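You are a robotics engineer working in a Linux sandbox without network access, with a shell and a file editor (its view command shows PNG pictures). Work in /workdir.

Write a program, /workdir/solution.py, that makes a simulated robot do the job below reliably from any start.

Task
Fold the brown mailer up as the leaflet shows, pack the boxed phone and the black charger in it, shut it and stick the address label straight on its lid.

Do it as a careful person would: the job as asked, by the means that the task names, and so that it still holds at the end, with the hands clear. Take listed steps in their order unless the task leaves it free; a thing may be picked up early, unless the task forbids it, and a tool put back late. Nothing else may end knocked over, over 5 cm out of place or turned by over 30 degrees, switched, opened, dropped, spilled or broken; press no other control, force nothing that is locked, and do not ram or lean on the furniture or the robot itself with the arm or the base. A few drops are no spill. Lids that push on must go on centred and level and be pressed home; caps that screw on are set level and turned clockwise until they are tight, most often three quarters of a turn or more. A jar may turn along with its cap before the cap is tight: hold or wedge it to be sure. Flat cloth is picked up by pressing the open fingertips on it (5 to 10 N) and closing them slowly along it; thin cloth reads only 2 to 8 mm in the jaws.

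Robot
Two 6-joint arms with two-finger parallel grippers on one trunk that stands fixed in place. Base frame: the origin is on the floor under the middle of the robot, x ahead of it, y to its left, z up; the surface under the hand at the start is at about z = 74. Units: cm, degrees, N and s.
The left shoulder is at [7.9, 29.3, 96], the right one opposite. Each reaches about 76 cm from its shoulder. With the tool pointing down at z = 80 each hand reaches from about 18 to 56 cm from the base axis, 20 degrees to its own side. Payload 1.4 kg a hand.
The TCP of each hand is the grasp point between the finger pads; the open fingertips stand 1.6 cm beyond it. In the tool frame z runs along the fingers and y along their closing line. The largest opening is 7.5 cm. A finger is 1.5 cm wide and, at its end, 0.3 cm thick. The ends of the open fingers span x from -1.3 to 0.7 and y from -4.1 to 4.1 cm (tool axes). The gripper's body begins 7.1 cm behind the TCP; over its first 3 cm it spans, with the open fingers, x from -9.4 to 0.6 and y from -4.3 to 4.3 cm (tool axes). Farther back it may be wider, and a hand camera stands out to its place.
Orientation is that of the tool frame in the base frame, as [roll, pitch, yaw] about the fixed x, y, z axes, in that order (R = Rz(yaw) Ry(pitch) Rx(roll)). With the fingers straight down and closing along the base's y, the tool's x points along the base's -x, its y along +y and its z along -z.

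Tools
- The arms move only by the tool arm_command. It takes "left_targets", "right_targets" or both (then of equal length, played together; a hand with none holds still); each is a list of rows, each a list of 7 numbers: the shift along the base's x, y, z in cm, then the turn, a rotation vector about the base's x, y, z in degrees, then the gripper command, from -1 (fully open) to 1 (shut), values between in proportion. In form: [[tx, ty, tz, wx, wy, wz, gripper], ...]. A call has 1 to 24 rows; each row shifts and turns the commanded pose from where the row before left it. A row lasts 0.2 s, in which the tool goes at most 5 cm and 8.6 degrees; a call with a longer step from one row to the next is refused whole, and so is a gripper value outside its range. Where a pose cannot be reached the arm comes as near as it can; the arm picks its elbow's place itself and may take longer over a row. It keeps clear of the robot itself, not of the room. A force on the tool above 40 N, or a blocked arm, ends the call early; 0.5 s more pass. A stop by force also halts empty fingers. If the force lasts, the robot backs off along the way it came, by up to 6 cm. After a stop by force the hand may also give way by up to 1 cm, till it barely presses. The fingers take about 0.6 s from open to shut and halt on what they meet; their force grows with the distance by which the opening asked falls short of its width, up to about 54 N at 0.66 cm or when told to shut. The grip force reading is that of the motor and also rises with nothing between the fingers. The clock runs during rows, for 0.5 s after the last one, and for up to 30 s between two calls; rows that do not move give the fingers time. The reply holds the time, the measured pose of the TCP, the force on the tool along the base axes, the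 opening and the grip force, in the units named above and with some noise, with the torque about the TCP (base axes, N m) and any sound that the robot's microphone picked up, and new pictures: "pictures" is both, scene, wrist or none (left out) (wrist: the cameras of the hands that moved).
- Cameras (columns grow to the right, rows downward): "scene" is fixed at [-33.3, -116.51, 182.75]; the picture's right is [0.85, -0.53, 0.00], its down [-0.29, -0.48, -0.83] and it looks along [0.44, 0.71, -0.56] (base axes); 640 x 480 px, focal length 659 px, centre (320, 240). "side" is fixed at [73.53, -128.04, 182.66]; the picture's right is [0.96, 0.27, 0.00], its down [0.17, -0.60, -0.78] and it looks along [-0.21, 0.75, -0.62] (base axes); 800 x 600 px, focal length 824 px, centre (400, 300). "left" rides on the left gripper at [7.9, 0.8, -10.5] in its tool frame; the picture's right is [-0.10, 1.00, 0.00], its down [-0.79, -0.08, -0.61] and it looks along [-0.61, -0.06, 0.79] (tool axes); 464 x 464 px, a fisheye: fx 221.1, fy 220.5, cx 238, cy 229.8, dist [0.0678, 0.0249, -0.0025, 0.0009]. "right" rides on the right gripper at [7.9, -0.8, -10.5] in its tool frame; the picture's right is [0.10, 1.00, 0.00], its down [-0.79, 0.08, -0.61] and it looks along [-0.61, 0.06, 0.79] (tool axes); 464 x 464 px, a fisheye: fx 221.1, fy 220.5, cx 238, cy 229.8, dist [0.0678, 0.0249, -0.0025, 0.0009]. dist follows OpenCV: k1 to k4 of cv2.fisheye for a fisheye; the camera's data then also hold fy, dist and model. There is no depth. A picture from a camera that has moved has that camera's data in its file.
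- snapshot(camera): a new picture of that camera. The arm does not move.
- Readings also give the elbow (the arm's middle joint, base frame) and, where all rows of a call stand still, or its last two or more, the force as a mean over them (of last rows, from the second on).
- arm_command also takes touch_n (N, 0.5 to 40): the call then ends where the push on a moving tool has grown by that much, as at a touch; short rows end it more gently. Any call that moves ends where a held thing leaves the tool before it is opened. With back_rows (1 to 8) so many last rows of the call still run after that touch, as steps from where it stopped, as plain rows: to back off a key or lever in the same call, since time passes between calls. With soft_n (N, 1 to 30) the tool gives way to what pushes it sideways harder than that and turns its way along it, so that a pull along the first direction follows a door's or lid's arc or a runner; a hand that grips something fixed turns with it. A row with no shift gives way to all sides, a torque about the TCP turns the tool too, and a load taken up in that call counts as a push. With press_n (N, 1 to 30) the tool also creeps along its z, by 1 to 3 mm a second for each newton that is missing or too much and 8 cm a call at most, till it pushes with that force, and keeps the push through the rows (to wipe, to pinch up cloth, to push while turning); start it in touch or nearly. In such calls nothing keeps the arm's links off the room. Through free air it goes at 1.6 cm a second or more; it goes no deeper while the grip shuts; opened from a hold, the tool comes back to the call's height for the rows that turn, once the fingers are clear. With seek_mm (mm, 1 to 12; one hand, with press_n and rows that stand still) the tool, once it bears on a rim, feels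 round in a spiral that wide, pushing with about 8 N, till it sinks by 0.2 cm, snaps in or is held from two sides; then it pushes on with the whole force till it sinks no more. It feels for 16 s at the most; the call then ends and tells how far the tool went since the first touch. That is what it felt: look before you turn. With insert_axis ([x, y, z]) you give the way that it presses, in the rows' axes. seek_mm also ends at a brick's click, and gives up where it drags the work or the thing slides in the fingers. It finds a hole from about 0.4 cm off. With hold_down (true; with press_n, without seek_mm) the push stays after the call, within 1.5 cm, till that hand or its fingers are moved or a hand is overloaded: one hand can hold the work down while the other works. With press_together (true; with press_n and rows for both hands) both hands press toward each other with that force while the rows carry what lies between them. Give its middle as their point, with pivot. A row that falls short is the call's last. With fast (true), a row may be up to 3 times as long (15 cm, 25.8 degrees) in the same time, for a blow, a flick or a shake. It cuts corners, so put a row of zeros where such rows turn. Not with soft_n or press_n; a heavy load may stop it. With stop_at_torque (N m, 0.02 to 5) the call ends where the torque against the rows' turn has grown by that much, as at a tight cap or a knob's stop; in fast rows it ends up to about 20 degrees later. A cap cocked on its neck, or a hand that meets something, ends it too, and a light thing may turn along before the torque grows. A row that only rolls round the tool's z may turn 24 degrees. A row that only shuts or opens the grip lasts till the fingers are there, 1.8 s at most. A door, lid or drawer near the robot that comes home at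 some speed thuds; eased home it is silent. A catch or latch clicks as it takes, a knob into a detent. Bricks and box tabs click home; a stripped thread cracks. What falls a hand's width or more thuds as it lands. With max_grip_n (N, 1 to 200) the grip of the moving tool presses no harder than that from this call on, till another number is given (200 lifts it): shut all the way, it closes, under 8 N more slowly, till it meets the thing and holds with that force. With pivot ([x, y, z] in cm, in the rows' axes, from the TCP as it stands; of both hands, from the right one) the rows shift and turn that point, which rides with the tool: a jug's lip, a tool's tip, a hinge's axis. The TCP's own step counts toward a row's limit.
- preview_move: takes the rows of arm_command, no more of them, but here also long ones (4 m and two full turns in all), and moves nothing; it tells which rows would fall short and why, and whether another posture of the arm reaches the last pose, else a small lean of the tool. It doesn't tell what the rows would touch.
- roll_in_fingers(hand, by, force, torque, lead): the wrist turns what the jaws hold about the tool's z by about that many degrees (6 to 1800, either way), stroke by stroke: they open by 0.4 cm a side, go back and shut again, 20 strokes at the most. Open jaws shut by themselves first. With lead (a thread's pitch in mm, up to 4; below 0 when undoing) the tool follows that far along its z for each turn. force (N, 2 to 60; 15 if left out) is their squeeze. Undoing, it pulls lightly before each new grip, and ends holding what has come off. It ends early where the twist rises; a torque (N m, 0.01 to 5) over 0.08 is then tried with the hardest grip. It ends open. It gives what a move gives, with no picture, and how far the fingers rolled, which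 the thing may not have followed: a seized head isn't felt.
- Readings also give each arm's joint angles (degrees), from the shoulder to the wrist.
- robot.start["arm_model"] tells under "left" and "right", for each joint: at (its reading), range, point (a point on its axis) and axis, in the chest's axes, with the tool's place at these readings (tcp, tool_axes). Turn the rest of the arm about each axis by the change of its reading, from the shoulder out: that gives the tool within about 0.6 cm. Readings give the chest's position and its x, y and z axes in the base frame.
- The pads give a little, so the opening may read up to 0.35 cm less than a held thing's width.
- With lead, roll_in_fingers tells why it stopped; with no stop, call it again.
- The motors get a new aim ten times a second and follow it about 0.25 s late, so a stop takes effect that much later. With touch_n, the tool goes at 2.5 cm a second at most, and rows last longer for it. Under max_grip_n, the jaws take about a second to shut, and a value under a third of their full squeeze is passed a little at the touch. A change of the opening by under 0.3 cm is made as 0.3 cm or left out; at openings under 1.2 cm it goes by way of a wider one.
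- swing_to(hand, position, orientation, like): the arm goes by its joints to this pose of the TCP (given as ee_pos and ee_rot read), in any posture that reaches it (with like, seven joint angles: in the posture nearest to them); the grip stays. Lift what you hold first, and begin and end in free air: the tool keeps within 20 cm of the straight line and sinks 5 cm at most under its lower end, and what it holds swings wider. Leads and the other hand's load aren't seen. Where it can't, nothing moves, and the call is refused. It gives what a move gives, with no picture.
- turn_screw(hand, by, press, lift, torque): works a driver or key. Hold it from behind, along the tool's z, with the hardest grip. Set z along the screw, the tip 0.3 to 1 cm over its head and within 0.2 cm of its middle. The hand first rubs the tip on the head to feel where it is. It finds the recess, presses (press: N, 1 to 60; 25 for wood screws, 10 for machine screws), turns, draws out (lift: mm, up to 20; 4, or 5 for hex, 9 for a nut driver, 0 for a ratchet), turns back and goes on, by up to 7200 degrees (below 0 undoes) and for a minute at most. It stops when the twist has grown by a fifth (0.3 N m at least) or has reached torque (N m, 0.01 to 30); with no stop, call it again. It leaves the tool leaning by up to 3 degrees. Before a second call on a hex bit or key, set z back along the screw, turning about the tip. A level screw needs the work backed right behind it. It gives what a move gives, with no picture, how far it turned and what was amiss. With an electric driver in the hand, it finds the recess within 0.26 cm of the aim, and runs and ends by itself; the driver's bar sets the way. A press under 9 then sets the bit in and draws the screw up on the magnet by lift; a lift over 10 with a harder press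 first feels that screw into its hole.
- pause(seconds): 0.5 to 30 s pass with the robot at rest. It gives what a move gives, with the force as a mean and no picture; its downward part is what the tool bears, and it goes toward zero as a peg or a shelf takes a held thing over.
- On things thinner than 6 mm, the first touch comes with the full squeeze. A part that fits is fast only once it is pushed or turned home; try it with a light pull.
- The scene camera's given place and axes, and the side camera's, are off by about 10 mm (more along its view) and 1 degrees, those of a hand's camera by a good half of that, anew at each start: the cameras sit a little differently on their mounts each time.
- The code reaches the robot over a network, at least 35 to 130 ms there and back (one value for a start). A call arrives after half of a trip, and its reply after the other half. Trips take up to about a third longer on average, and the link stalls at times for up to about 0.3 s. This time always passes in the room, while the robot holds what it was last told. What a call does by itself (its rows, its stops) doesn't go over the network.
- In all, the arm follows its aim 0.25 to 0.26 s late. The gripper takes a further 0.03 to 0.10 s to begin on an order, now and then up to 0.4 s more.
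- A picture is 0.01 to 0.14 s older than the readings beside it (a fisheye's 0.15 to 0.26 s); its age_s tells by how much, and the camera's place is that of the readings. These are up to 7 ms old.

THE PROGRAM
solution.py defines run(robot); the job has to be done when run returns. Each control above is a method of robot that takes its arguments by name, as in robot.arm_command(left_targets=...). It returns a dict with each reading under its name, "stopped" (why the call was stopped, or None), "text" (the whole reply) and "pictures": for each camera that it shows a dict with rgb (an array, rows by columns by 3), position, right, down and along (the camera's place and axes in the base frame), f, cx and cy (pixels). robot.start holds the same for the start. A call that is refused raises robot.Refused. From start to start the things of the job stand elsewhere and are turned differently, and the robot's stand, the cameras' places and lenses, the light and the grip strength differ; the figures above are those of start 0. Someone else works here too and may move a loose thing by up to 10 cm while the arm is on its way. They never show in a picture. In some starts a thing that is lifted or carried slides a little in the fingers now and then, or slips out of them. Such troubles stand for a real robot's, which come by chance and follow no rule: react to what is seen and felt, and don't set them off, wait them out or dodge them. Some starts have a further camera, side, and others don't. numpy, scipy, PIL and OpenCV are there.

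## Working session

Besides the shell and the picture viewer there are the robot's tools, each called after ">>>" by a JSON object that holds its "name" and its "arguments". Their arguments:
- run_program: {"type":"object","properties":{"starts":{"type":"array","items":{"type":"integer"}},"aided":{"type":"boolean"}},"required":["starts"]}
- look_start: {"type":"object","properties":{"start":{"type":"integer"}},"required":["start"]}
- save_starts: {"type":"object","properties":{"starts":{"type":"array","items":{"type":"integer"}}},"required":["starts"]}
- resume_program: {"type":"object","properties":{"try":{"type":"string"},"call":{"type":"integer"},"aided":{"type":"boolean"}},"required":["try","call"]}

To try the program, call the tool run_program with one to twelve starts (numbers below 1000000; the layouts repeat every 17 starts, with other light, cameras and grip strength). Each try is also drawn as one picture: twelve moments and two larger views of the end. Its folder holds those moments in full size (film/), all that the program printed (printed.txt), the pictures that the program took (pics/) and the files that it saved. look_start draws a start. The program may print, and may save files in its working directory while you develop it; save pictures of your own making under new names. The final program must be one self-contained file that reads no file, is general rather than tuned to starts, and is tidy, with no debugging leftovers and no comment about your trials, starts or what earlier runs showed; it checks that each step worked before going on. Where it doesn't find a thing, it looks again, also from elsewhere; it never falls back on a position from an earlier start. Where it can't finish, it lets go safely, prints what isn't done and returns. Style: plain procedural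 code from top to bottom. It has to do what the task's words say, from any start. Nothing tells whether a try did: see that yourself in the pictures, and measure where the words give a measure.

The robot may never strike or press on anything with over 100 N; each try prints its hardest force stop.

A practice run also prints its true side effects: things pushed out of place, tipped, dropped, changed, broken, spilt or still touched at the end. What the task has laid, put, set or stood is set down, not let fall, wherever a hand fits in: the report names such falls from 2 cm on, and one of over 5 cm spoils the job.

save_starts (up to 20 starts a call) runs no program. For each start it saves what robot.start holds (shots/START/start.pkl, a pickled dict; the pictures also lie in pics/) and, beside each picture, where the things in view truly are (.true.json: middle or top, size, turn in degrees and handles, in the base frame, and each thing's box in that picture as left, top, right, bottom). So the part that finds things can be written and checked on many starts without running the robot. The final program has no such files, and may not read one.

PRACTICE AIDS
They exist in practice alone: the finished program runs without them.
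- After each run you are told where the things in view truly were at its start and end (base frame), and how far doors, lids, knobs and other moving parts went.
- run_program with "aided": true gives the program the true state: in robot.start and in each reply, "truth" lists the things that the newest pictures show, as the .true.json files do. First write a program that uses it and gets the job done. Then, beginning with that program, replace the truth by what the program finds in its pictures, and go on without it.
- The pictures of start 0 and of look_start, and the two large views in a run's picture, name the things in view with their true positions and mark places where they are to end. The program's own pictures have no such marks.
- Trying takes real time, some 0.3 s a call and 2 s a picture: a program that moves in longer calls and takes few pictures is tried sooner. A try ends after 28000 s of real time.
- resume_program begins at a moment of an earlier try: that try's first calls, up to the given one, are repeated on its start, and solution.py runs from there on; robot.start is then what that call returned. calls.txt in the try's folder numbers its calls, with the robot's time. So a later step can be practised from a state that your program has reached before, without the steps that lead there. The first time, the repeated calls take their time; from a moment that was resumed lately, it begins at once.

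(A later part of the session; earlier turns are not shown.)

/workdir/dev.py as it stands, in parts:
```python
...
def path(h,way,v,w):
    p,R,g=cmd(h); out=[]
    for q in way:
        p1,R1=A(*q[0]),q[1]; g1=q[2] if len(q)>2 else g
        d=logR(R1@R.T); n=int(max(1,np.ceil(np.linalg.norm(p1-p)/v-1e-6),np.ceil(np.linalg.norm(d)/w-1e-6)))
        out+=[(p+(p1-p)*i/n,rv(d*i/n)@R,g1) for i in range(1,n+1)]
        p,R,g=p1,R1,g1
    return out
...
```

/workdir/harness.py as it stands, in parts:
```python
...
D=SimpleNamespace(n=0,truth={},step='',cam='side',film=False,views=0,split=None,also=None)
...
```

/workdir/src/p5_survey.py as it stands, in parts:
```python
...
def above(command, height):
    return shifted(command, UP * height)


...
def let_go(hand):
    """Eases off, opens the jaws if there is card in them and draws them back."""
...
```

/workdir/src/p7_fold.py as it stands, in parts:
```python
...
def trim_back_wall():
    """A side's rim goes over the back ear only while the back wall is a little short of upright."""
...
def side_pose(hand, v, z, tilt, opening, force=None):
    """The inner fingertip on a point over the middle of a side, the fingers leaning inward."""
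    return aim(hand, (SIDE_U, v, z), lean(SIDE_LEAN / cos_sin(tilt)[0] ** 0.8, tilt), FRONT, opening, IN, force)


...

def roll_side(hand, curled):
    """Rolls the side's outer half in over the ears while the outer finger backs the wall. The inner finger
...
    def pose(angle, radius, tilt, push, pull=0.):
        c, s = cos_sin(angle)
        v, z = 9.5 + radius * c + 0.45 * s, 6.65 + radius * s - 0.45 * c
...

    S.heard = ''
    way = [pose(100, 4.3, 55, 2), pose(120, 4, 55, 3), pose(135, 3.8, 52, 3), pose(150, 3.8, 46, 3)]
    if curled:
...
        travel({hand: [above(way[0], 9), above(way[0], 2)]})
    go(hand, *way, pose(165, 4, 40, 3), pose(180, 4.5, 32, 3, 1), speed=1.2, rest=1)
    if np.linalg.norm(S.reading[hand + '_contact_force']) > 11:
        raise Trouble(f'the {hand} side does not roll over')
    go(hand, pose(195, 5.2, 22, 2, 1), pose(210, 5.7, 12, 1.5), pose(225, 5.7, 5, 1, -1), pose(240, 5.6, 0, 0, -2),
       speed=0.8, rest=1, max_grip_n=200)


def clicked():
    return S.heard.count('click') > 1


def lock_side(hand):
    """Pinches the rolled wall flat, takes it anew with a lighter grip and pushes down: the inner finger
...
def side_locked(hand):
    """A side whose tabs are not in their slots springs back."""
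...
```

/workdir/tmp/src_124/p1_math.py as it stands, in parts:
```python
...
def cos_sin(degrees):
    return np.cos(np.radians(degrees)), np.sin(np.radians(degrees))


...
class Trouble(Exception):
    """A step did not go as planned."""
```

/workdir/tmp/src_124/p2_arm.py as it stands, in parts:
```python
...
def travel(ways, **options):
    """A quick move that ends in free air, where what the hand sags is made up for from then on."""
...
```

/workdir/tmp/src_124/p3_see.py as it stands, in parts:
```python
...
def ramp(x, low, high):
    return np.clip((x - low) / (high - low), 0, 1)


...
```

```bash
cd /workdir; sed 's/  */ /g; s/\[ /[/g' runs/131_start109/log.txt | cut -c1-230 | sed -n 15,60p
```

```text
 LOOK 38.1,1.4,-3 z-0.0 m0.60 1s bk=86 fw=78 lbe=92 lfe=86 rbe=86 rfe=82 rl=60 rr=53 rw=51 | T M(39.5,2.0,-2,t0) bw=88 fw=90 lbe=95 lfe=82 rbe=90 rfe=89 riw=61 row=51 rwt=53
#298 roll_side:303 L[2.3 9.3 3.5] w0.23 g50 F[-1 2 7] R[-0.5 14. 9. ] w7.03 g0 F[0 1 1] M(39.5,2.0,-2,t0) bw=88 fw=90 lbe=95 lfe=82 rbe=89 rfe=89 riw=61 row=51 rwt=53
#300 roll_side:304 L[2.3 9.3 3.5] w0.23 g51 F[0 2 6] R[-0.8 13. 6.9] w7.03 g0 F[0 0 3] M(39.5,2.0,-2,t0) bw=88 fw=90 lbe=95 lfe=82 rbe=89 rfe=89 riw=61 row=51 rwt=53
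#302 roll_side:304 L[2.3 9.3 3.5] w0.23 g51 F[-2 1 7] R[-1.1 10.1 6.7] w7.03 g1 F[-3 -2 3] M(39.5,2.0,-2,t0) bw=88 fw=90 lbe=95 lfe=82 rbe=89 rfe=89 riw=61 row=63 rwt=53
#304 roll_side:304 L[2.3 9.3 3.5] w0.23 g51 F[-1 3 7] R[-1. 8.2 5.7] w6.23 g1 F[0 -2 -2] M(39.5,2.0,-2,t0) bw=88 fw=90 lbe=95 lfe=82 rbe=89 rfe=89 riw=61 row=86 rwt=53
#306 roll_side:304 L[2.3 9.3 3.5] w0.23 g51 F[-1 1 6] R[-1. 7.7 4.5] w6.16 g1 F[-2 -2 0] M(39.5,2.0,-2,t0) bw=88 fw=90 lbe=95 lfe=82 rbe=89 rfe=89 riw=62 row=79 rwt=55
#308 roll_side:304 L[2.3 9.3 3.5] w0.23 g51 F[-2 2 7] R[-1. 7.6 4.2] w6.16 g1 F[-1 -3 1] M(39.5,2.0,-2,t0) bw=88 fw=90 lbe=95 lfe=82 rbe=89 rfe=89 riw=64 row=79 rwt=56
#310 roll_side:311 L[2.3 9.3 3.5] w0.23 g50 F[-1 1 7] R[-0.9 7.5 3.5] w6.00 g0 F[-1 0 2] M(39.5,2.0,-2,t0) bw=88 fw=90 lbe=95 lfe=82 rbe=89 rfe=89 riw=79 row=80 rwt=44
#312 roll_side:311 L[2.9 9. 3.8] w0.23 g51 F[0 0 0] R[-0.7 8.3 2.4] w4.03 g0 F[-1 1 -1] STOP stopped in row 3 (right hand): the held thing left the tool; the commanded pose is now the M(39.7,1.9,-4,t1) bw=87 fw=90 lbe=97 lfe=82 rb
#314 roll_side:311 L[2.8 8.9 3.8] w0.23 g51 F[0 1 0] R[-0.6 8.4 2.4] w3.88 g0 F[-1 -2 0] M(39.7,1.8,-3,t1) bw=87 fw=90 lbe=96 lfe=82 rbe=90 rfe=89 riw=106 row=88 rwt=44
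#316 lock_side:324 L[2.8 9.3 3.7] w0.23 g51 F[0 1 0] R[-0.4 9.3 1.7] w0.87 g28 F[0 0 0] M(39.7,2.3,-3,t0) bw=88 fw=90 lbe=97 lfe=82 rbe=90 rfe=90 riw=119 row=90 rwt=60
#318 lock_side:329 L[2.8 9.2 3.7] w0.23 g51 F[0 1 1] R[-0.6 9.4 1.7] w1.37 g0 F[1 1 -1] M(39.6,2.1,-3,t0) bw=88 fw=90 lbe=97 lfe=82 rbe=90 rfe=90 riw=116 row=90 rwt=60
#320 lock_side:330 L[2.8 9.2 3.7] w0.23 g51 F[0 1 0] R[-0.6 9.4 1.7] w0.84 g35 F[2 2 1] M(39.6,2.1,-3,t0) bw=88 fw=90 lbe=97 lfe=82 rbe=90 rfe=90 riw=118 row=90 rwt=61
#322 lock_side:333 L[2.8 9.2 3.7] w0.23 g51 F[0 1 1] R[-0.8 9.4 1.4] w0.84 g34 F[1 2 12] M(39.5,2.1,-3,t0) bw=88 fw=90 lbe=97 lfe=82 rbe=90 rfe=90 riw=118 row=90 rwt=61
#324 lock_side:333 L[2.8 9.2 3.7] w0.23 g52 F[0 1 1] R[-1. 9.5 1.2] w0.84 g34 F[-1 0 18] M(39.5,2.1,-3,t0) bw=88 fw=90 lbe=96 lfe=82 rbe=90 rfe=90 riw=118 row=90 rwt=61
#326 lock_side:333 L[2.8 9.2 3.7] w0.23 g51 F[0 1 1] R[-1.3 9.6 0.9] w0.84 g34 F[-1 0 22] M(39.5,2.1,-3,t0) bw=88 fw=90 lbe=96 lfe=82 rbe=90 rfe=90 riw=118 row=90 rwt=61
#328 lock_side:333 L[2.7 9.2 3.7] w0.23 g51 F[0 1 0] R[-1.5 9.8 0.6] w0.84 g35 F[-1 1 25] M(39.5,2.1,-3,t0) bw=88 fw=90 lbe=96 lfe=82 rbe=90 rfe=90 riw=118 row=90 rwt=61
#330 lock_side:334 L[2.8 9.2 3.7] w0.23 g51 F[0 1 0] R[-0.7 9.4 1.6] w0.84 g34 F[0 -1 0] M(39.6,2.1,-3,t0) bw=88 fw=90 lbe=96 lfe=82 rbe=90 rfe=90 riw=118 row=90 rwt=61
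#332 lock_side:329 L[2.7 9.1 3.7] w0.23 g51 F[0 0 0] R[-0.7 9.3 1.6] w1.37 g0 F[1 0 -1] M(39.5,2.0,-3,t0) bw=88 fw=90 lbe=96 lfe=82 rbe=90 rfe=90 riw=116 row=90 rwt=61
#334 lock_side:330 L[2.7 9.1 3.7] w0.23 g51 F[0 0 0] R[-0.7 9.5 1.7] w0.84 g30 F[0 -1 0] M(39.5,2.0,-3,t0) bw=88 fw=90 lbe=96 lfe=82 rbe=90 rfe=90 riw=118 row=90 rwt=61
#336 lock_side:333 L[2.7 9.1 3.7] w0.23 g51 F[0 2 1] R[-0.9 9.4 1.3] w0.84 g30 F[0 1 10] M(39.5,2.0,-3,t0) bw=88 fw=90 lbe=96 lfe=82 rbe=90 rfe=90 riw=118 row=90 rwt=61
#338 lock_side:333 L[2.7 9.1 3.7] w0.23 g51 F[-1 0 1] R[-1.2 9.4 1.1] w0.84 g30 F[0 0 20] M(39.5,2.0,-3,t0) bw=88 fw=90 lbe=96 lfe=82 rbe=90 rfe=90 riw=118 row=90 rwt=62
#340 lock_side:333 L[2.7 9.1 3.7] w0.23 g51 F[1 1 1] R[-1.3 9.6 0.9] w0.84 g30 F[-1 -1 22] M(39.5,2.0,-3,t0) bw=88 fw=90 lbe=96 lfe=82 rbe=90 rfe=90 riw=118 row=90 rwt=62
#342 lock_side:333 L[2.7 9.1 3.7] w0.23 g51 F[-1 1 0] R[-1.5 9.9 0.5] w0.87 g31 F[-2 0 25] M(39.5,2.0,-3,t0) bw=88 fw=90 lbe=96 lfe=82 rbe=90 rfe=90 riw=118 row=90 rwt=62
#344 lock_side:334 L[2.7 9.1 3.7] w0.23 g51 F[0 1 0] R[-0.7 9.4 1.6] w0.84 g30 F[2 0 0] M(39.5,2.0,-3,t0) bw=88 fw=90 lbe=96 lfe=82 rbe=90 rfe=90 riw=118 row=90 rwt=62
#346 lock_side:329 L[2.7 9.1 3.7] w0.23 g51 F[1 1 0] R[-0.7 9.4 1.6] w1.25 g0 F[0 1 0] M(39.5,2.0,-3,t0) bw=88 fw=90 lbe=96 lfe=82 rbe=90 rfe=90 riw=116 row=90 rwt=61
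#348 lock_side:330 L[2.7 9.1 3.7] w0.23 g51 F[0 0 0] R[-0.7 9.5 1.6] w0.84 g29 F[1 0 0] M(39.5,2.0,-3,t0) bw=88 fw=90 lbe=96 lfe=82 rbe=90 rfe=90 riw=118 row=90 rwt=62
#350 lock_side:333 L[2.7 9.1 3.7] w0.23 g51 F[1 1 1] R[-1. 9.5 1.2] w0.84 g30 F[-1 0 9] M(39.5,2.0,-3,t0) bw=88 fw=90 lbe=96 lfe=82 rbe=90 rfe=90 riw=118 row=90 rwt=62
#352 lock_side:333 L[2.7 9.1 3.7] w0.23 g51 F[-1 1 0] R[-1.1 9.6 1.1] w0.84 g30 F[1 1 17] M(39.5,2.0,-3,t0) bw=88 fw=90 lbe=96 lfe=82 rbe=90 rfe=90 riw=118 row=90 rwt=62
#354 lock_side:333 L[2.7 9.1 3.7] w0.23 g51 F[1 0 1] R[-1.4 9.7 0.9] w0.84 g30 F[-1 0 23] M(39.5,2.0,-3,t0) bw=88 fw=90 lbe=96 lfe=82 rbe=90 rfe=90 riw=117 row=90 rwt=62
#356 lock_side:333 L[2.7 9.1 3.7] w0.23 g50 F[-1 2 0] R[-1.6 9.9 0.5] w0.87 g30 F[-2 1 25] M(39.5,2.0,-3,t0) bw=88 fw=90 lbe=96 lfe=82 rbe=90 rfe=90 riw=117 row=90 rwt=63
#358 lock_side:334 L[2.6 9.1 3.7] w0.23 g51 F[-1 1 1] R[-0.8 9.5 1.5] w0.87 g30 F[1 0 1] M(39.5,2.0,-3,t0) bw=88 fw=90 lbe=96 lfe=82 rbe=90 rfe=90 riw=117 row=90 rwt=63
#360 lock_side:329 L[2.6 9.1 3.7] w0.23 g52 F[1 1 1] R[-0.7 9.4 1.5] w1.25 g0 F[2 1 -1] M(39.5,2.0,-3,t0) bw=88 fw=90 lbe=96 lfe=82 rbe=90 rfe=90 riw=115 row=90 rwt=61
#362 lock_side:330 L[2.6 9.1 3.7] w0.23 g51 F[0 0 1] R[-0.7 9.5 1.5] w0.87 g29 F[0 -1 0] M(39.5,1.9,-3,t0) bw=88 fw=90 lbe=96 lfe=82 rbe=90 rfe=90 riw=118 row=90 rwt=62
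#364 lock_side:333 L[2.6 9.1 3.7] w0.23 g51 F[0 1 1] R[-0.9 9.5 1.2] w0.87 g28 F[0 1 11] M(39.4,2.0,-3,t0) bw=88 fw=90 lbe=96 lfe=82 rbe=90 rfe=90 riw=118 row=90 rwt=62
#366 lock_side:333 L[2.6 9.1 3.7] w0.23 g50 F[0 0 1] R[-1.1 9.6 1. ] w0.87 g28 F[1 0 17] M(39.4,1.9,-3,t0) bw=88 fw=90 lbe=96 lfe=82 rbe=90 rfe=90 riw=118 row=90 rwt=62
#368 lock_side:333 L[2.6 9.1 3.7] w0.23 g51 F[0 1 1] R[-1.4 9.7 0.8] w0.87 g29 F[-1 -1 22] M(39.4,1.9,-3,t0) bw=88 fw=90 lbe=96 lfe=82 rbe=90 rfe=90 riw=118 row=90 rwt=62
#370 lock_side:334 L[2.6 9.1 3.7] w0.23 g51 F[-1 0 0] R[-0.6 9.6 1.5] w0.87 g29 F[-1 -2 0] M(39.4,1.9,-3,t0) bw=88 fw=90 lbe=96 lfe=82 rbe=90 rfe=90 riw=118 row=90 rwt=62
#372 lock_side:329 L[2.6 9.1 3.7] w0.23 g52 F[0 -1 0] R[-0.6 9.5 1.5] w1.25 g0 F[0 0 -1] M(39.4,1.9,-3,t0) bw=88 fw=90 lbe=96 lfe=82 rbe=90 rfe=90 riw=115 row=90 rwt=61
#374 lock_side:330 L[2.6 9.1 3.7] w0.23 g52 F[0 0 0] R[-0.7 9.6 1.5] w0.84 g32 F[0 0 -1] M(39.4,1.9,-3,t0) bw=88 fw=90 lbe=96 lfe=82 rbe=90 rfe=90 riw=118 row=90 rwt=62
#376 lock_side:333 L[2.6 9.1 3.7] w0.23 g52 F[0 0 0] R[-0.9 9.6 1.2] w0.84 g33 F[0 0 9] M(39.4,1.9,-3,t0) bw=88 fw=90 lbe=96 lfe=82 rbe=90 rfe=90 riw=118 row=90 rwt=62
#378 lock_side:333 L[2.6 9.1 3.7] w0.23 g51 F[0 0 0] R[-1.1 9.6 1. ] w0.84 g32 F[0 0 18] M(39.4,1.9,-3,t0) bw=88 fw=90 lbe=96 lfe=82 rbe=90 rfe=90 riw=118 row=90 rwt=62
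#380 lock_side:333 L[2.6 9.1 3.7] w0.23 g51 F[0 1 1] R[-1.3 9.7 0.8] w0.84 g32 F[-1 -1 22] M(39.4,1.9,-3,t0) bw=88 fw=90 lbe=96 lfe=82 rbe=90 rfe=90 riw=117 row=90 rwt=62
#382 lock_side:333 L[2.6 9.1 3.7] w0.23 g51 F[0 2 0] R[-1.5 9.9 0.4] w0.87 g33 F[-2 0 25] M(39.4,1.9,-3,t0) bw=88 fw=90 lbe=96 lfe=82 rbe=90 rfe=90 riw=117 row=90 rwt=62
#384 lock_side:334 L[2.6 9.1 3.7] w0.23 g51 F[0 1 1] R[-0.8 9.5 1.5] w0.84 g32 F[1 -2 0] M(39.4,1.9,-3,t0) bw=87 fw=90 lbe=96 lfe=82 rbe=90 rfe=90 riw=117 row=90 rwt=62
```

```bash
cd /workdir/tmp; python - <<'E'
s=open('/workdir/src/p7_fold.py').read()
a=s.index("def roll_side"); b=s.index("def clicked")
s=s[:a]+'''def roll_side(hand, curled):
    """Rolls the side's outer half in over the ears while the outer finger backs the wall. The inner finger
    first draws the narrow rim over, then rides up so that the tabs clear the base. A side that is
    curled from an earlier roll is first stood up by its wall alone."""
    def pose(angle, radius, tilt, push, pull=0.):
        c, s = cos_sin(angle)
        v, z = 9.5 + radius * c + 0.45 * s, 6.65 + radius * s - 0.45 * c
        opening = min(7, (10.2 - v) / cos_sin(tilt)[0] + 5 * ramp(angle, 150, 100))
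        force = vec(0, -s, c) * push + vec(0, c, s) * pull
        return side_pose(hand, v, z, tilt, opening, force * (0.3 if curled else 1) + vec(0, -2.2 * curled, 0))

    S.heard = ''
    way = [pose(100, 4.3, 55, 2), pose(120, 4, 55, 3), pose(135, 3.8, 52, 3), pose(150, 3.8, 46, 3)]
    if curled:
        way = [side_pose(hand, 12, 9.6, 55, 7), side_pose(hand, 5.4, 10, 55, 7)]
        travel({hand: [above(way[0], 9), above(way[0], 2)]})
    go(hand, *way, pose(165, 4, 40, 3), pose(180, 4.5, 32, 3, 1), speed=1.2, rest=1)
    if np.linalg.norm(S.reading[hand + '_contact_force']) > 11:
        raise Trouble(f'the {hand} side does not roll over')
    go(hand, pose(195, 5.2, 22, 2, 1), pose(210, 5.7, 12, 1.5), pose(225, 5.7, 5, 1, -1), pose(240, 5.6, 0, 0, -2),
       speed=0.8, rest=1, max_grip_n=200)


'''+s[b:]
open('/workdir/src/p7_fold.py','w').write(s)
E
cd ..; A=$(grep -n "go(hand, \*way, pose(165" src/p7_fold.py | cut -d: -f1); B=$(grep -n "go(hand, pose(195" src/p7_fold.py | cut -d: -f1); cat > solution.py <<E
import sys; sys.path.insert(0,'/workdir')
import harness
from harness import *
def lead():
    D.film=False; let_go('right'); S.heard=''; side_locked('right'); trim_back_wall(); D.film=True; D.cam='scene'
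    roll_side('right',True); D.film=False; lock_side('right')
def run(robot):
    harness.run(robot, until=9, resume='119_start109', at=284, lead=lead, start=10, split=(3,'roll_side:$A','roll_side:$B'))
E
```

```text
(no output)
```

>>> {"name": "resume_program", "arguments": {"try": "119_start109", "call": 284, "aided": true}}

```text
start 109: the program ran to its end; ended at 483 s after 38 calls; force stops 0; side effects: parcel left back ear is still touched; parcel right side is still touched; parcel right inner is still touched; parcel lid is still touched; picture: runs/132_start109/film.png
truly, at the start (base frame, cm): brown mailer middle [28.9, 8.1, 74.1], turned -71.0 degrees; boxed phone middle [52.8, -14.0, 74.8], turned 10.0 degrees; brown mailer inside top [29.3, 8.3, 74.3], turned -71.0 degrees; black charger middle [28.2, -22.0, 75.0], turned 24.0 degrees; address label middle [35.3, 43.9, 81.5], turned -55.0 degrees; brown mailer left back ear middle [33.1, 22.1, 74.1], turned to 0.0 degrees (shut 90.0, open 0.0); brown mailer back wall middle [37.1, 11.0, 74.1], turned to -0.0 degrees (shut 90.0, open 0.0); brown mailer left lid wing middle [41.5, 24.2, 74.1], turned to 0.0 degrees (shut 90.0, open 0.0); brown mailer lid middle [45.1, 13.7, 74.1], turned to -0.0 degrees (shut 90.0, open 0.0); brown mailer left outer wall middle [24.7, 20.5, 74.1], turned to -0.0 degrees (shut 90.0, open 0.0); brown mailer left wall top middle [23.5, 23.9, 74.1], turned to 0.0 degrees (shut 90.0, open 0.0); brown mailer right front ear middle [24.7, -5.9, 74.1], turned to -0.0 degrees (shut 90.0, open 0.0); brown mailer left inner wall middle [22.3, 27.2, 74.1], turned to 0.0 degrees (shut 90.0, open 0.0); brown mailer right wall top middle [34.3, -7.6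, 74.1], turned to 0.0 degrees (shut 90.0, open 0.0); brown mailer right outer wall middle [33.2, -4.3, 74.1], turned to -0.0 degrees (shut 90.0, open 0.0); brown mailer right inner wall middle [35.5, -11.0, 74.1], turned to 0.0 degrees (shut 90.0, open 0.0)
truly, at the end (base frame, cm): brown mailer middle [39.4, 2.2, 74.1], turned -93.0 degrees; boxed phone middle [54.3, -17.9, 74.8], turned 1.0 degrees; brown mailer inside top [39.8, 2.2, 74.3], turned -93.0 degrees; black charger middle [50.5, -26.8, 75.0], turned 1.0 degrees; address label middle [35.3, 43.9, 81.5], turned -55.0 degrees; brown mailer right outer wall middle [38.9, -7.6, 77.4], turned to 89.7 degrees (shut 90.0, open 0.0); brown mailer right inner wall middle [38.9, -7.0, 77.6], turned to 100.4 degrees (shut 90.0, open 0.0); brown mailer right front ear middle [35.9, -7.1, 77.2], turned to 89.5 degrees (shut 90.0, open 0.0); brown mailer left back ear middle [43.1, 11.3, 77.4], turned to 95.4 degrees (shut 90.0, open 0.0); brown mailer right wall top middle [38.9, -7.3, 80.7], turned to 79.9 degrees (shut 90.0, open 0.0); brown mailer left front ear middle [36.9, 12.2, 77.3], turned to 81.7 degrees (shut 90.0, open 0.0); brown mailer left outer wall middle [40.1, 15.3, 74.2], turned to 0.3 degrees (shut 90.0, open 0.0); brown mailer left lid wing middle [45.9, 13.0, 85.9], turned to 0.0 degrees (shut 90.0, open 0.0); brown mailer left wall top middle [40.3, 18.9, 74.2], turned to 0.8 degrees (shut 90.0, open 0.0); brown mailer back wall middle [44.9, 1.9, 77.4], turned to 87.5 degrees (shut 90.0, open 0.0); brown mailer front wall middle [34.0, 2.5, 77.4], turned to 90.2 degrees (shut 90.0, open 0.0)
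truly, parts that move: brown mailer left back ear turns from 90 (shut) to 0 (open) degrees: 0 at the start, 0 to 95.4 on the way, 95.4 at the end; brown mailer back wall turns from 90 (shut) to 0 (open) degrees: -0 at the start, -0 to 90.8 on the way, 87.5 at the end; brown mailer left lid wing turns from 90 (shut) to 0 (open) degrees: 0 at the start, 0 to 0 on the way, 0 at the end; brown mailer lid turns from 90 (shut) to 0 (open) degrees: -0 at the start, -0.4 to -0 on the way, -0.4 at the end; brown mailer left outer wall turns from 90 (shut) to 0 (open) degrees: -0 at the start, -0 to 0.6 on the way, 0.3 at the end; brown mailer left wall top turns from 90 (shut) to 0 (open) degrees: 0 at the start, 0 to 0.8 on the way, 0.8 at the end; brown mailer right front ear turns from 90 (shut) to 0 (open) degrees: -0 at the start, -0 to 90.2 on the way, 89.5 at the end; brown mailer left inner wall turns from 90 (shut) to 0 (open) degrees: 0 at the start, 0 to 0.3 on the way, 0.3 at the end
end roll the right side in M(39.4,2.2,-3,t0) bw=88 fw=90 lbe=95 lfe=82 rbe=90 rfe=90 riw=100 row=90 rwt=80
```

```bash
cd /workdir; sed -E 's/  */ /g; s/\[ /[/g; s/ L\[[^R]*R/ R/; s/ (l|r)fe=[-0-9]+//g' runs/132_start109/log.txt | cut -c1-200 | sed -n 16,36p
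```

```text
#298 roll_side:306 R[-0.5 13.9 9. ] w7.03 g0 F[-1 0 2] M(39.5,2.0,-2,t0) bw=88 fw=90 lbe=94 rbe=89 riw=61 row=51 rwt=53
#300 roll_side:307 R[-0.8 12.9 7. ] w7.03 g0 F[0 0 1] M(39.5,2.0,-2,t0) bw=88 fw=90 lbe=94 rbe=89 riw=61 row=51 rwt=53
#302 roll_side:307 R[-1.1 9.9 6.9] w7.03 g1 F[-2 -3 1] M(39.5,2.0,-2,t0) bw=88 fw=90 lbe=94 rbe=89 riw=61 row=63 rwt=53
#304 roll_side:307 R[-1.3 8.1 5.7] w5.85 g1 F[0 -2 -3] M(39.4,2.0,-3,t0) bw=88 fw=90 lbe=95 rbe=90 riw=61 row=87 rwt=53
#306 roll_side:307 R[-1.3 7.5 5. ] w6.16 g1 F[0 -1 0] M(39.4,2.0,-3,t0) bw=88 fw=90 lbe=95 rbe=90 riw=61 row=84 rwt=53
#308 roll_side:310 R[-1.2 7. 4.2] w5.85 g0 F[-2 -2 0] M(39.4,2.0,-3,t0) bw=88 fw=90 lbe=95 rbe=90 riw=62 row=88 rwt=56
#310 roll_side:310 R[-0.9 7.3 3. ] w4.86 g0 F[-2 -2 1] M(39.4,2.1,-3,t0) bw=88 fw=90 lbe=95 rbe=90 riw=71 row=86 rwt=64
#312 roll_side:310 R[-0.7 7.8 2.5] w3.80 g2 F[-1 -3 3] M(39.4,2.1,-3,t0) bw=88 fw=90 lbe=95 rbe=90 riw=77 row=89 rwt=69
#314 lock_side:323 R[-0.6 9.2 1.7] w0.84 g48 F[-1 1 2] 
#315 lock_side:328 R[-0.7 9.2 1.7] w1.25 g0 F[0 2 -1] 
#316 lock_side:329 R[-0.7 9.3 1.7] w0.87 g29 F[1 1 0] 
#317 lock_side:332 R[-0.9 9.2 1.4] w0.87 g30 F[-2 0 11] 
#318 lock_side:332 R[-1.1 9.2 1.2] w0.87 g30 F[0 1 18] 
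#319 lock_side:332 R[-1.4 9.4 0.9] w0.87 g30 F[-1 1 23] 
#320 lock_side:332 R[-1.6 9.5 0.5] w0.87 g30 F[0 1 25] 
#321 lock_side:333 R[-0.8 9.1 1.6] w0.87 g30 F[0 0 2] click, click 
```

```bash
cd /workdir; ls; cat build.py; wc -l src/*.py; cat solution.py; cat harness.py
```

```text
__pycache__
build.py
dev.py
dry.py
harness.py
kin.py
lib.py
pics
resume_from
runs
shots
solution.py
src
start0
steps.py
tmp
# joins src/p*.py into one file
import re,sys,glob
parts=sorted(glob.glob('/workdir/src/p*.py'),key=lambda p:re.sub(r'p(\d)_',r'p\1a_',p))
text='\n\n'.join(re.sub(r'^from p\d\w* import \*\n+','',open(p).read(),flags=re.M) for p in parts)
open(sys.argv[1] if len(sys.argv)>1 else '/workdir/solution.py','w').write(text)
print(len(text.splitlines()),'lines')
   69 src/p1_math.py
  206 src/p2_arm.py
  274 src/p3_see.py
   98 src/p3b_find.py
  127 src/p4_calib.py
  118 src/p5_survey.py
  237 src/p6_handle.py
  369 src/p7_fold.py
  160 src/p8_pack.py
  176 src/p8b_label.py
   91 src/p9_main.py
 1925 total
import sys; sys.path.insert(0,'/workdir')
import harness
from harness import *
def lead():
    D.film=False; let_go('right'); S.heard=''; side_locked('right'); trim_back_wall(); D.film=True; D.cam='scene'
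    roll_side('right',True); D.film=False; lock_side('right')
def run(robot):
    harness.run(robot, until=9, resume='119_start109', at=284, lead=lead, start=10, split=(3,'roll_side:307','roll_side:310'))
# dev only: recorder + checkpoints around the program in src/
import sys,os,pickle,glob,traceback,importlib,time,json
sys.path[:0]=['/workdir/src','/workdir']
import numpy as np
np.set_printoptions(precision=2,suppress=True,linewidth=220,legacy='1.25')
import p9_main as M, p4_calib, p2_arm
from p9_main import *
MODS=[m for k,m in sys.modules.items() if re.match(r'p\d\w?_',k)]
def patch(name,f):
    for m in MODS:
        if hasattr(m,name): setattr(m,name,f)
D=SimpleNamespace(n=0,truth={},step='',cam='side',film=False,views=0,split=None,also=None)
def log(*a):
    with open('log.txt','a') as f: print(*a,file=f)
def ab(n): return {'base':'tip','back':'bk','front':'fw','lid':'lid','flap':'flap'}.get(n) or ''.join(w[0] for w in n.replace('brown mailer ','').split())
def tstate(all=False):
    out={ab(k):round(t['now']) for k,t in D.truth.items() if 'now' in t and (all or abs(t['now'])>3)}
    m=D.truth.get('brown mailer'); s=f"M({m['centre'][0]},{m['centre'][1]},{m['yaw']+90:.0f},t{m['tilt']})" if m else ''
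    if 'label' in D.step:
        l=D.truth.get('address label'); f=D.truth.get('label feeder',{}); a=m['yaw']+90
        rel=(vec(*l['centre'])-m['centre'])@rot_z(a)
        return s+f" lid={out.get('lid')} L{l['centre']} rel{rel[:2].round(1)} yaw{wrapped(l['yaw']+90-a):.0f} t{l['tilt']} z{l['foot_top_z']} fd{f.get('centre')}"
    return s+' '+' '.join(f'{k}={v}' for k,v in sorted(out.items()))
def where():
    fr=[x for x in traceback.extract_stack() if '/src/p' in x.filename and x.name not in('move','play','carry_out','go','grip','travel','photograph','<listcomp>','<dictcomp>','<genexpr>')]
    return '>'.join(f'{x.name}:{x.lineno}' for x in fr[-2:])
BIG=('robot','views','reading','sightings','wood','mat','zone','free','arm','mount','places')
class Rec:
    def __init__(f,robot): f.r=robot; f.start=robot.start; f.Refused=robot.Refused; f.take(robot.start,0)
    def take(f,r,n=1):
        D.n+=n
        for t in r.get('truth') or []: D.truth[t['name']]=t
        return r
    def small(f):
        with open('small.pkl','ab') as g: pickle.dump((D.n,{k:v for k,v in vars(S).items() if k not in BIG},tstate()),g)
    def snapshot(f,camera):
        r=f.take(f.r.snapshot(camera=camera)); return r
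    def pause(f,**k): return f.take(f.r.pause(**k))
    def preview_move(f,**k): D.n+=1; return f.r.preview_move(**k)
    def arm_command(f,**k):
        keys=[x for x in k if x.endswith('_targets')]; n=len(k[keys[0]])
        if D.film and D.split and where().endswith(tuple(D.split[1:])) and n>D.split[0]:
            for i in range(0,n,D.split[0]):
                r=f.arm_command(**{**k,**{x:k[x][i:i+D.split[0]] for x in keys}})
                if r['stopped']: break
            return r
        f.small()
        with open('rows.pkl','ab') as g: pickle.dump((D.n+1,k),g)
        film=D.film and not where().startswith(D.skip); r=f.take(f.r.arm_command(**k)); S.reading=r; out=[]
        for h in HANDS:
            if h+'_targets' in k or film:
                t=fingertip(h) if hasattr(S,'mailer') else vec(0,0,0)
                out.append(f"{h[0].upper()}{t.round(1)} w{r[h+'_gripper_width']:.2f} g{r[h+'_grip_force']:.0f} F{np.round(r[h+'_contact_force']).astype(int)}".replace('  ',' '))
        short=[v for x,v in r.items() if 'out of reach' in x]; n=D.n
        if film: f.take(f.r.snapshot(camera=D.cam))
        if film and D.also: f.take(f.r.snapshot(camera=D.also))
        log(f'#{n}',where(),*out,r.get('heard') or '',('STOP '+r['stopped'][:90]) if r['stopped'] else '',('SHORT '+short[0]) if short else '',tstate() if film else '')
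        return r
class Strict(Exception): pass
def checkpoint(index):
    D.marks[index]=(D.n,S.reading['time'],pickle.dumps(({k:v for k,v in vars(S).items() if k not in('robot','reading','views')},D.truth)))
    pickle.dump(D.marks,open('marks.pkl','wb'))
def run(robot,until=None,film=(),extra=None,resume=None,skip=('look','zzz'),keep=True,split=None,pre=None,at=None,lead=None,start=None):
    D.split=split; rec=Rec(robot); first=0; D.marks={}; D.skip=tuple(skip)
    D.cam='side' if robot.start['time']>0 or 'side' in robot.start['pictures'] else 'scene'
    if robot.start['time']>0:
        t=robot.start['time']; cands=[]
        for p in sorted(glob.glob(f'/workdir/runs/{resume}*/marks.pkl')):
            marks=pickle.load(open(p,'rb')); cands+=[(abs(v[1]-t),k,marks) for k,v in marks.items()]
        e,first,marks=min(cands,key=lambda c:c[:2]); D.marks={k:v for k,v in marks.items() if k<first}
        if at:
            first=max(k for k,v in marks.items() if v[0]<=at); D.marks={k:v for k,v in marks.items() if k<=first}
        D.n=marks[first][0]; state,D.truth=pickle.loads(marks[first][2]); S.carried=None; S.locked=set(); vars(S).update(state); S.robot,S.reading=rec,robot.start
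        if at:
            D.n=at; small={}; n=0; g=os.path.exists(os.path.dirname(p)+'/small.pkl') and open(os.path.dirname(p)+'/small.pkl','rb')
            while g:
                n,small,_=pickle.load(g)
                if n>=at: break
            vars(S).update(small); log('at',n); first=first+1 if start is None else start
        D.cam=getattr(S,'devcam','side'); log('resumed',first,round(e,2))
    else: set_up(rec); S.devcam=D.cam
    if pre: pre()
    if getattr(D,'strict',True) and robot.start['time']>0: patch('back_off',lambda:(_ for _ in ()).throw(Strict('strict')))
    if robot.start['time']>0:
        def few(name,act,check):
            for _ in range(getattr(D,'tries',1)):
                if attempt(name,act) is False: attempt('back off',M.back_off)
                if attempt(name,check): return True
        M.carry_out=few
    real_photo=p4_calib.photograph
    def photo(hand):
        snap=rec.snapshot; got={}
        def spy(camera): r=snap(camera); got.update(r['pictures'][camera]); return r
        rec.snapshot=spy; v=real_photo(hand); rec.snapshot=snap; v.n=D.n
        if keep:
            with open('views.pkl','ab') as f: pickle.dump((D.n,D.step,where(),hand,got,{k:x for k,x in S.reading.items() if k not in('pictures','text','truth','arm_model')},dict(S.error),getattr(S,'mailer',None),dict(D.truth)),f)
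        return v
    patch('photograph',photo)
    if hasattr(M,'look'):
        real_look=M.look
        def look(*a,**k):
            t0=time.process_time(); r=real_look(*a,**k); m=S.mailer
            log(f"   LOOK {m.origin[0]:.1f},{m.origin[1]:.1f},{heading(m.axes):.0f} z{m.origin[2]-74:.1f} m{getattr(m,'match',0):.2f} {time.process_time()-t0:.0f}s",' '.join(f'{ab(k)}={v:.0f}' for k,v in sorted(m.folds.items()) if abs(v)>3),'| T',tstate()); return r
        patch('look',look)
    real_see=M.see_label
    def see(*a):
        l=real_see(*a); log('   LOOK label',*((round(l.match,2),(l.origin-S.lid.origin)@S.lid.axes,rotvec(S.lid.axes.T@l.axes).round(1)) if l else ['none']),'| T',tstate()); return l
    patch('see_label',see)
    real_find=M.find
    def find(name,view):
        t=real_find(name,view); T=D.truth.get({'phone':'boxed phone','charger':'black charger','label':'address label'}[name],{})
        if D.step!='find the things': log('   LOOK find',name,round(t.score,2),t.origin[:2].round(1),round(heading(t.axes)),'| T',T.get('centre'),T.get('yaw'),T.get('tilt'))
        return t
    patch('find',find)
    real_plan=M.plan_room
    def plan():
        real_plan()
        for name,t in S.things.items():
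            T=D.truth.get({'phone':'boxed phone','charger':'black charger','label':'address label'}[name],{}); log('   NOTE',name,round(getattr(t,'score',-1),2),t.origin[:2].round(1),round(heading(t.axes)),'| T',T.get('centre'),T.get('yaw'))
        log('   NOTE mailer',S.mailer.origin[:2].round(1),round(heading(S.mailer.axes)),len(S.sightings),S.first,'place',S.place.origin[:2],S.side_place.origin[:2],'| T',tstate())
    patch('plan_room',plan)
    M.print=lambda *a:(print(*a),log(*a))
    try:
        pickle.dump(D.marks,open('marks.pkl','wb'))
        if lead: D.film=bool(film); lead()
        for index,(name,act,check) in list(enumerate(M.STEPS))[first:]:
            S.reading=rec.take(robot.pause(seconds=.5))
            D.step=name; checkpoint(index)
            if until is not None and index>until: break
            D.film=index in film; log(f'== {index} {name} @{D.n}'); t0=time.process_time(); ok=M.carry_out(name,act,check); log(f'   done cpu {time.process_time()-t0:.0f}s',tstate())
            if not ok: raise Trouble('failed four times')
        if extra: D.film=False; extra()
    except (Trouble,Strict,robot.Refused) as e:
        print('TROUBLE',D.step,e); log('TROUBLE',e,'|'.join(f'{x.name}:{x.lineno}' for x in traceback.extract_tb(e.__traceback__)))
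    print('end',D.step,tstate())
```

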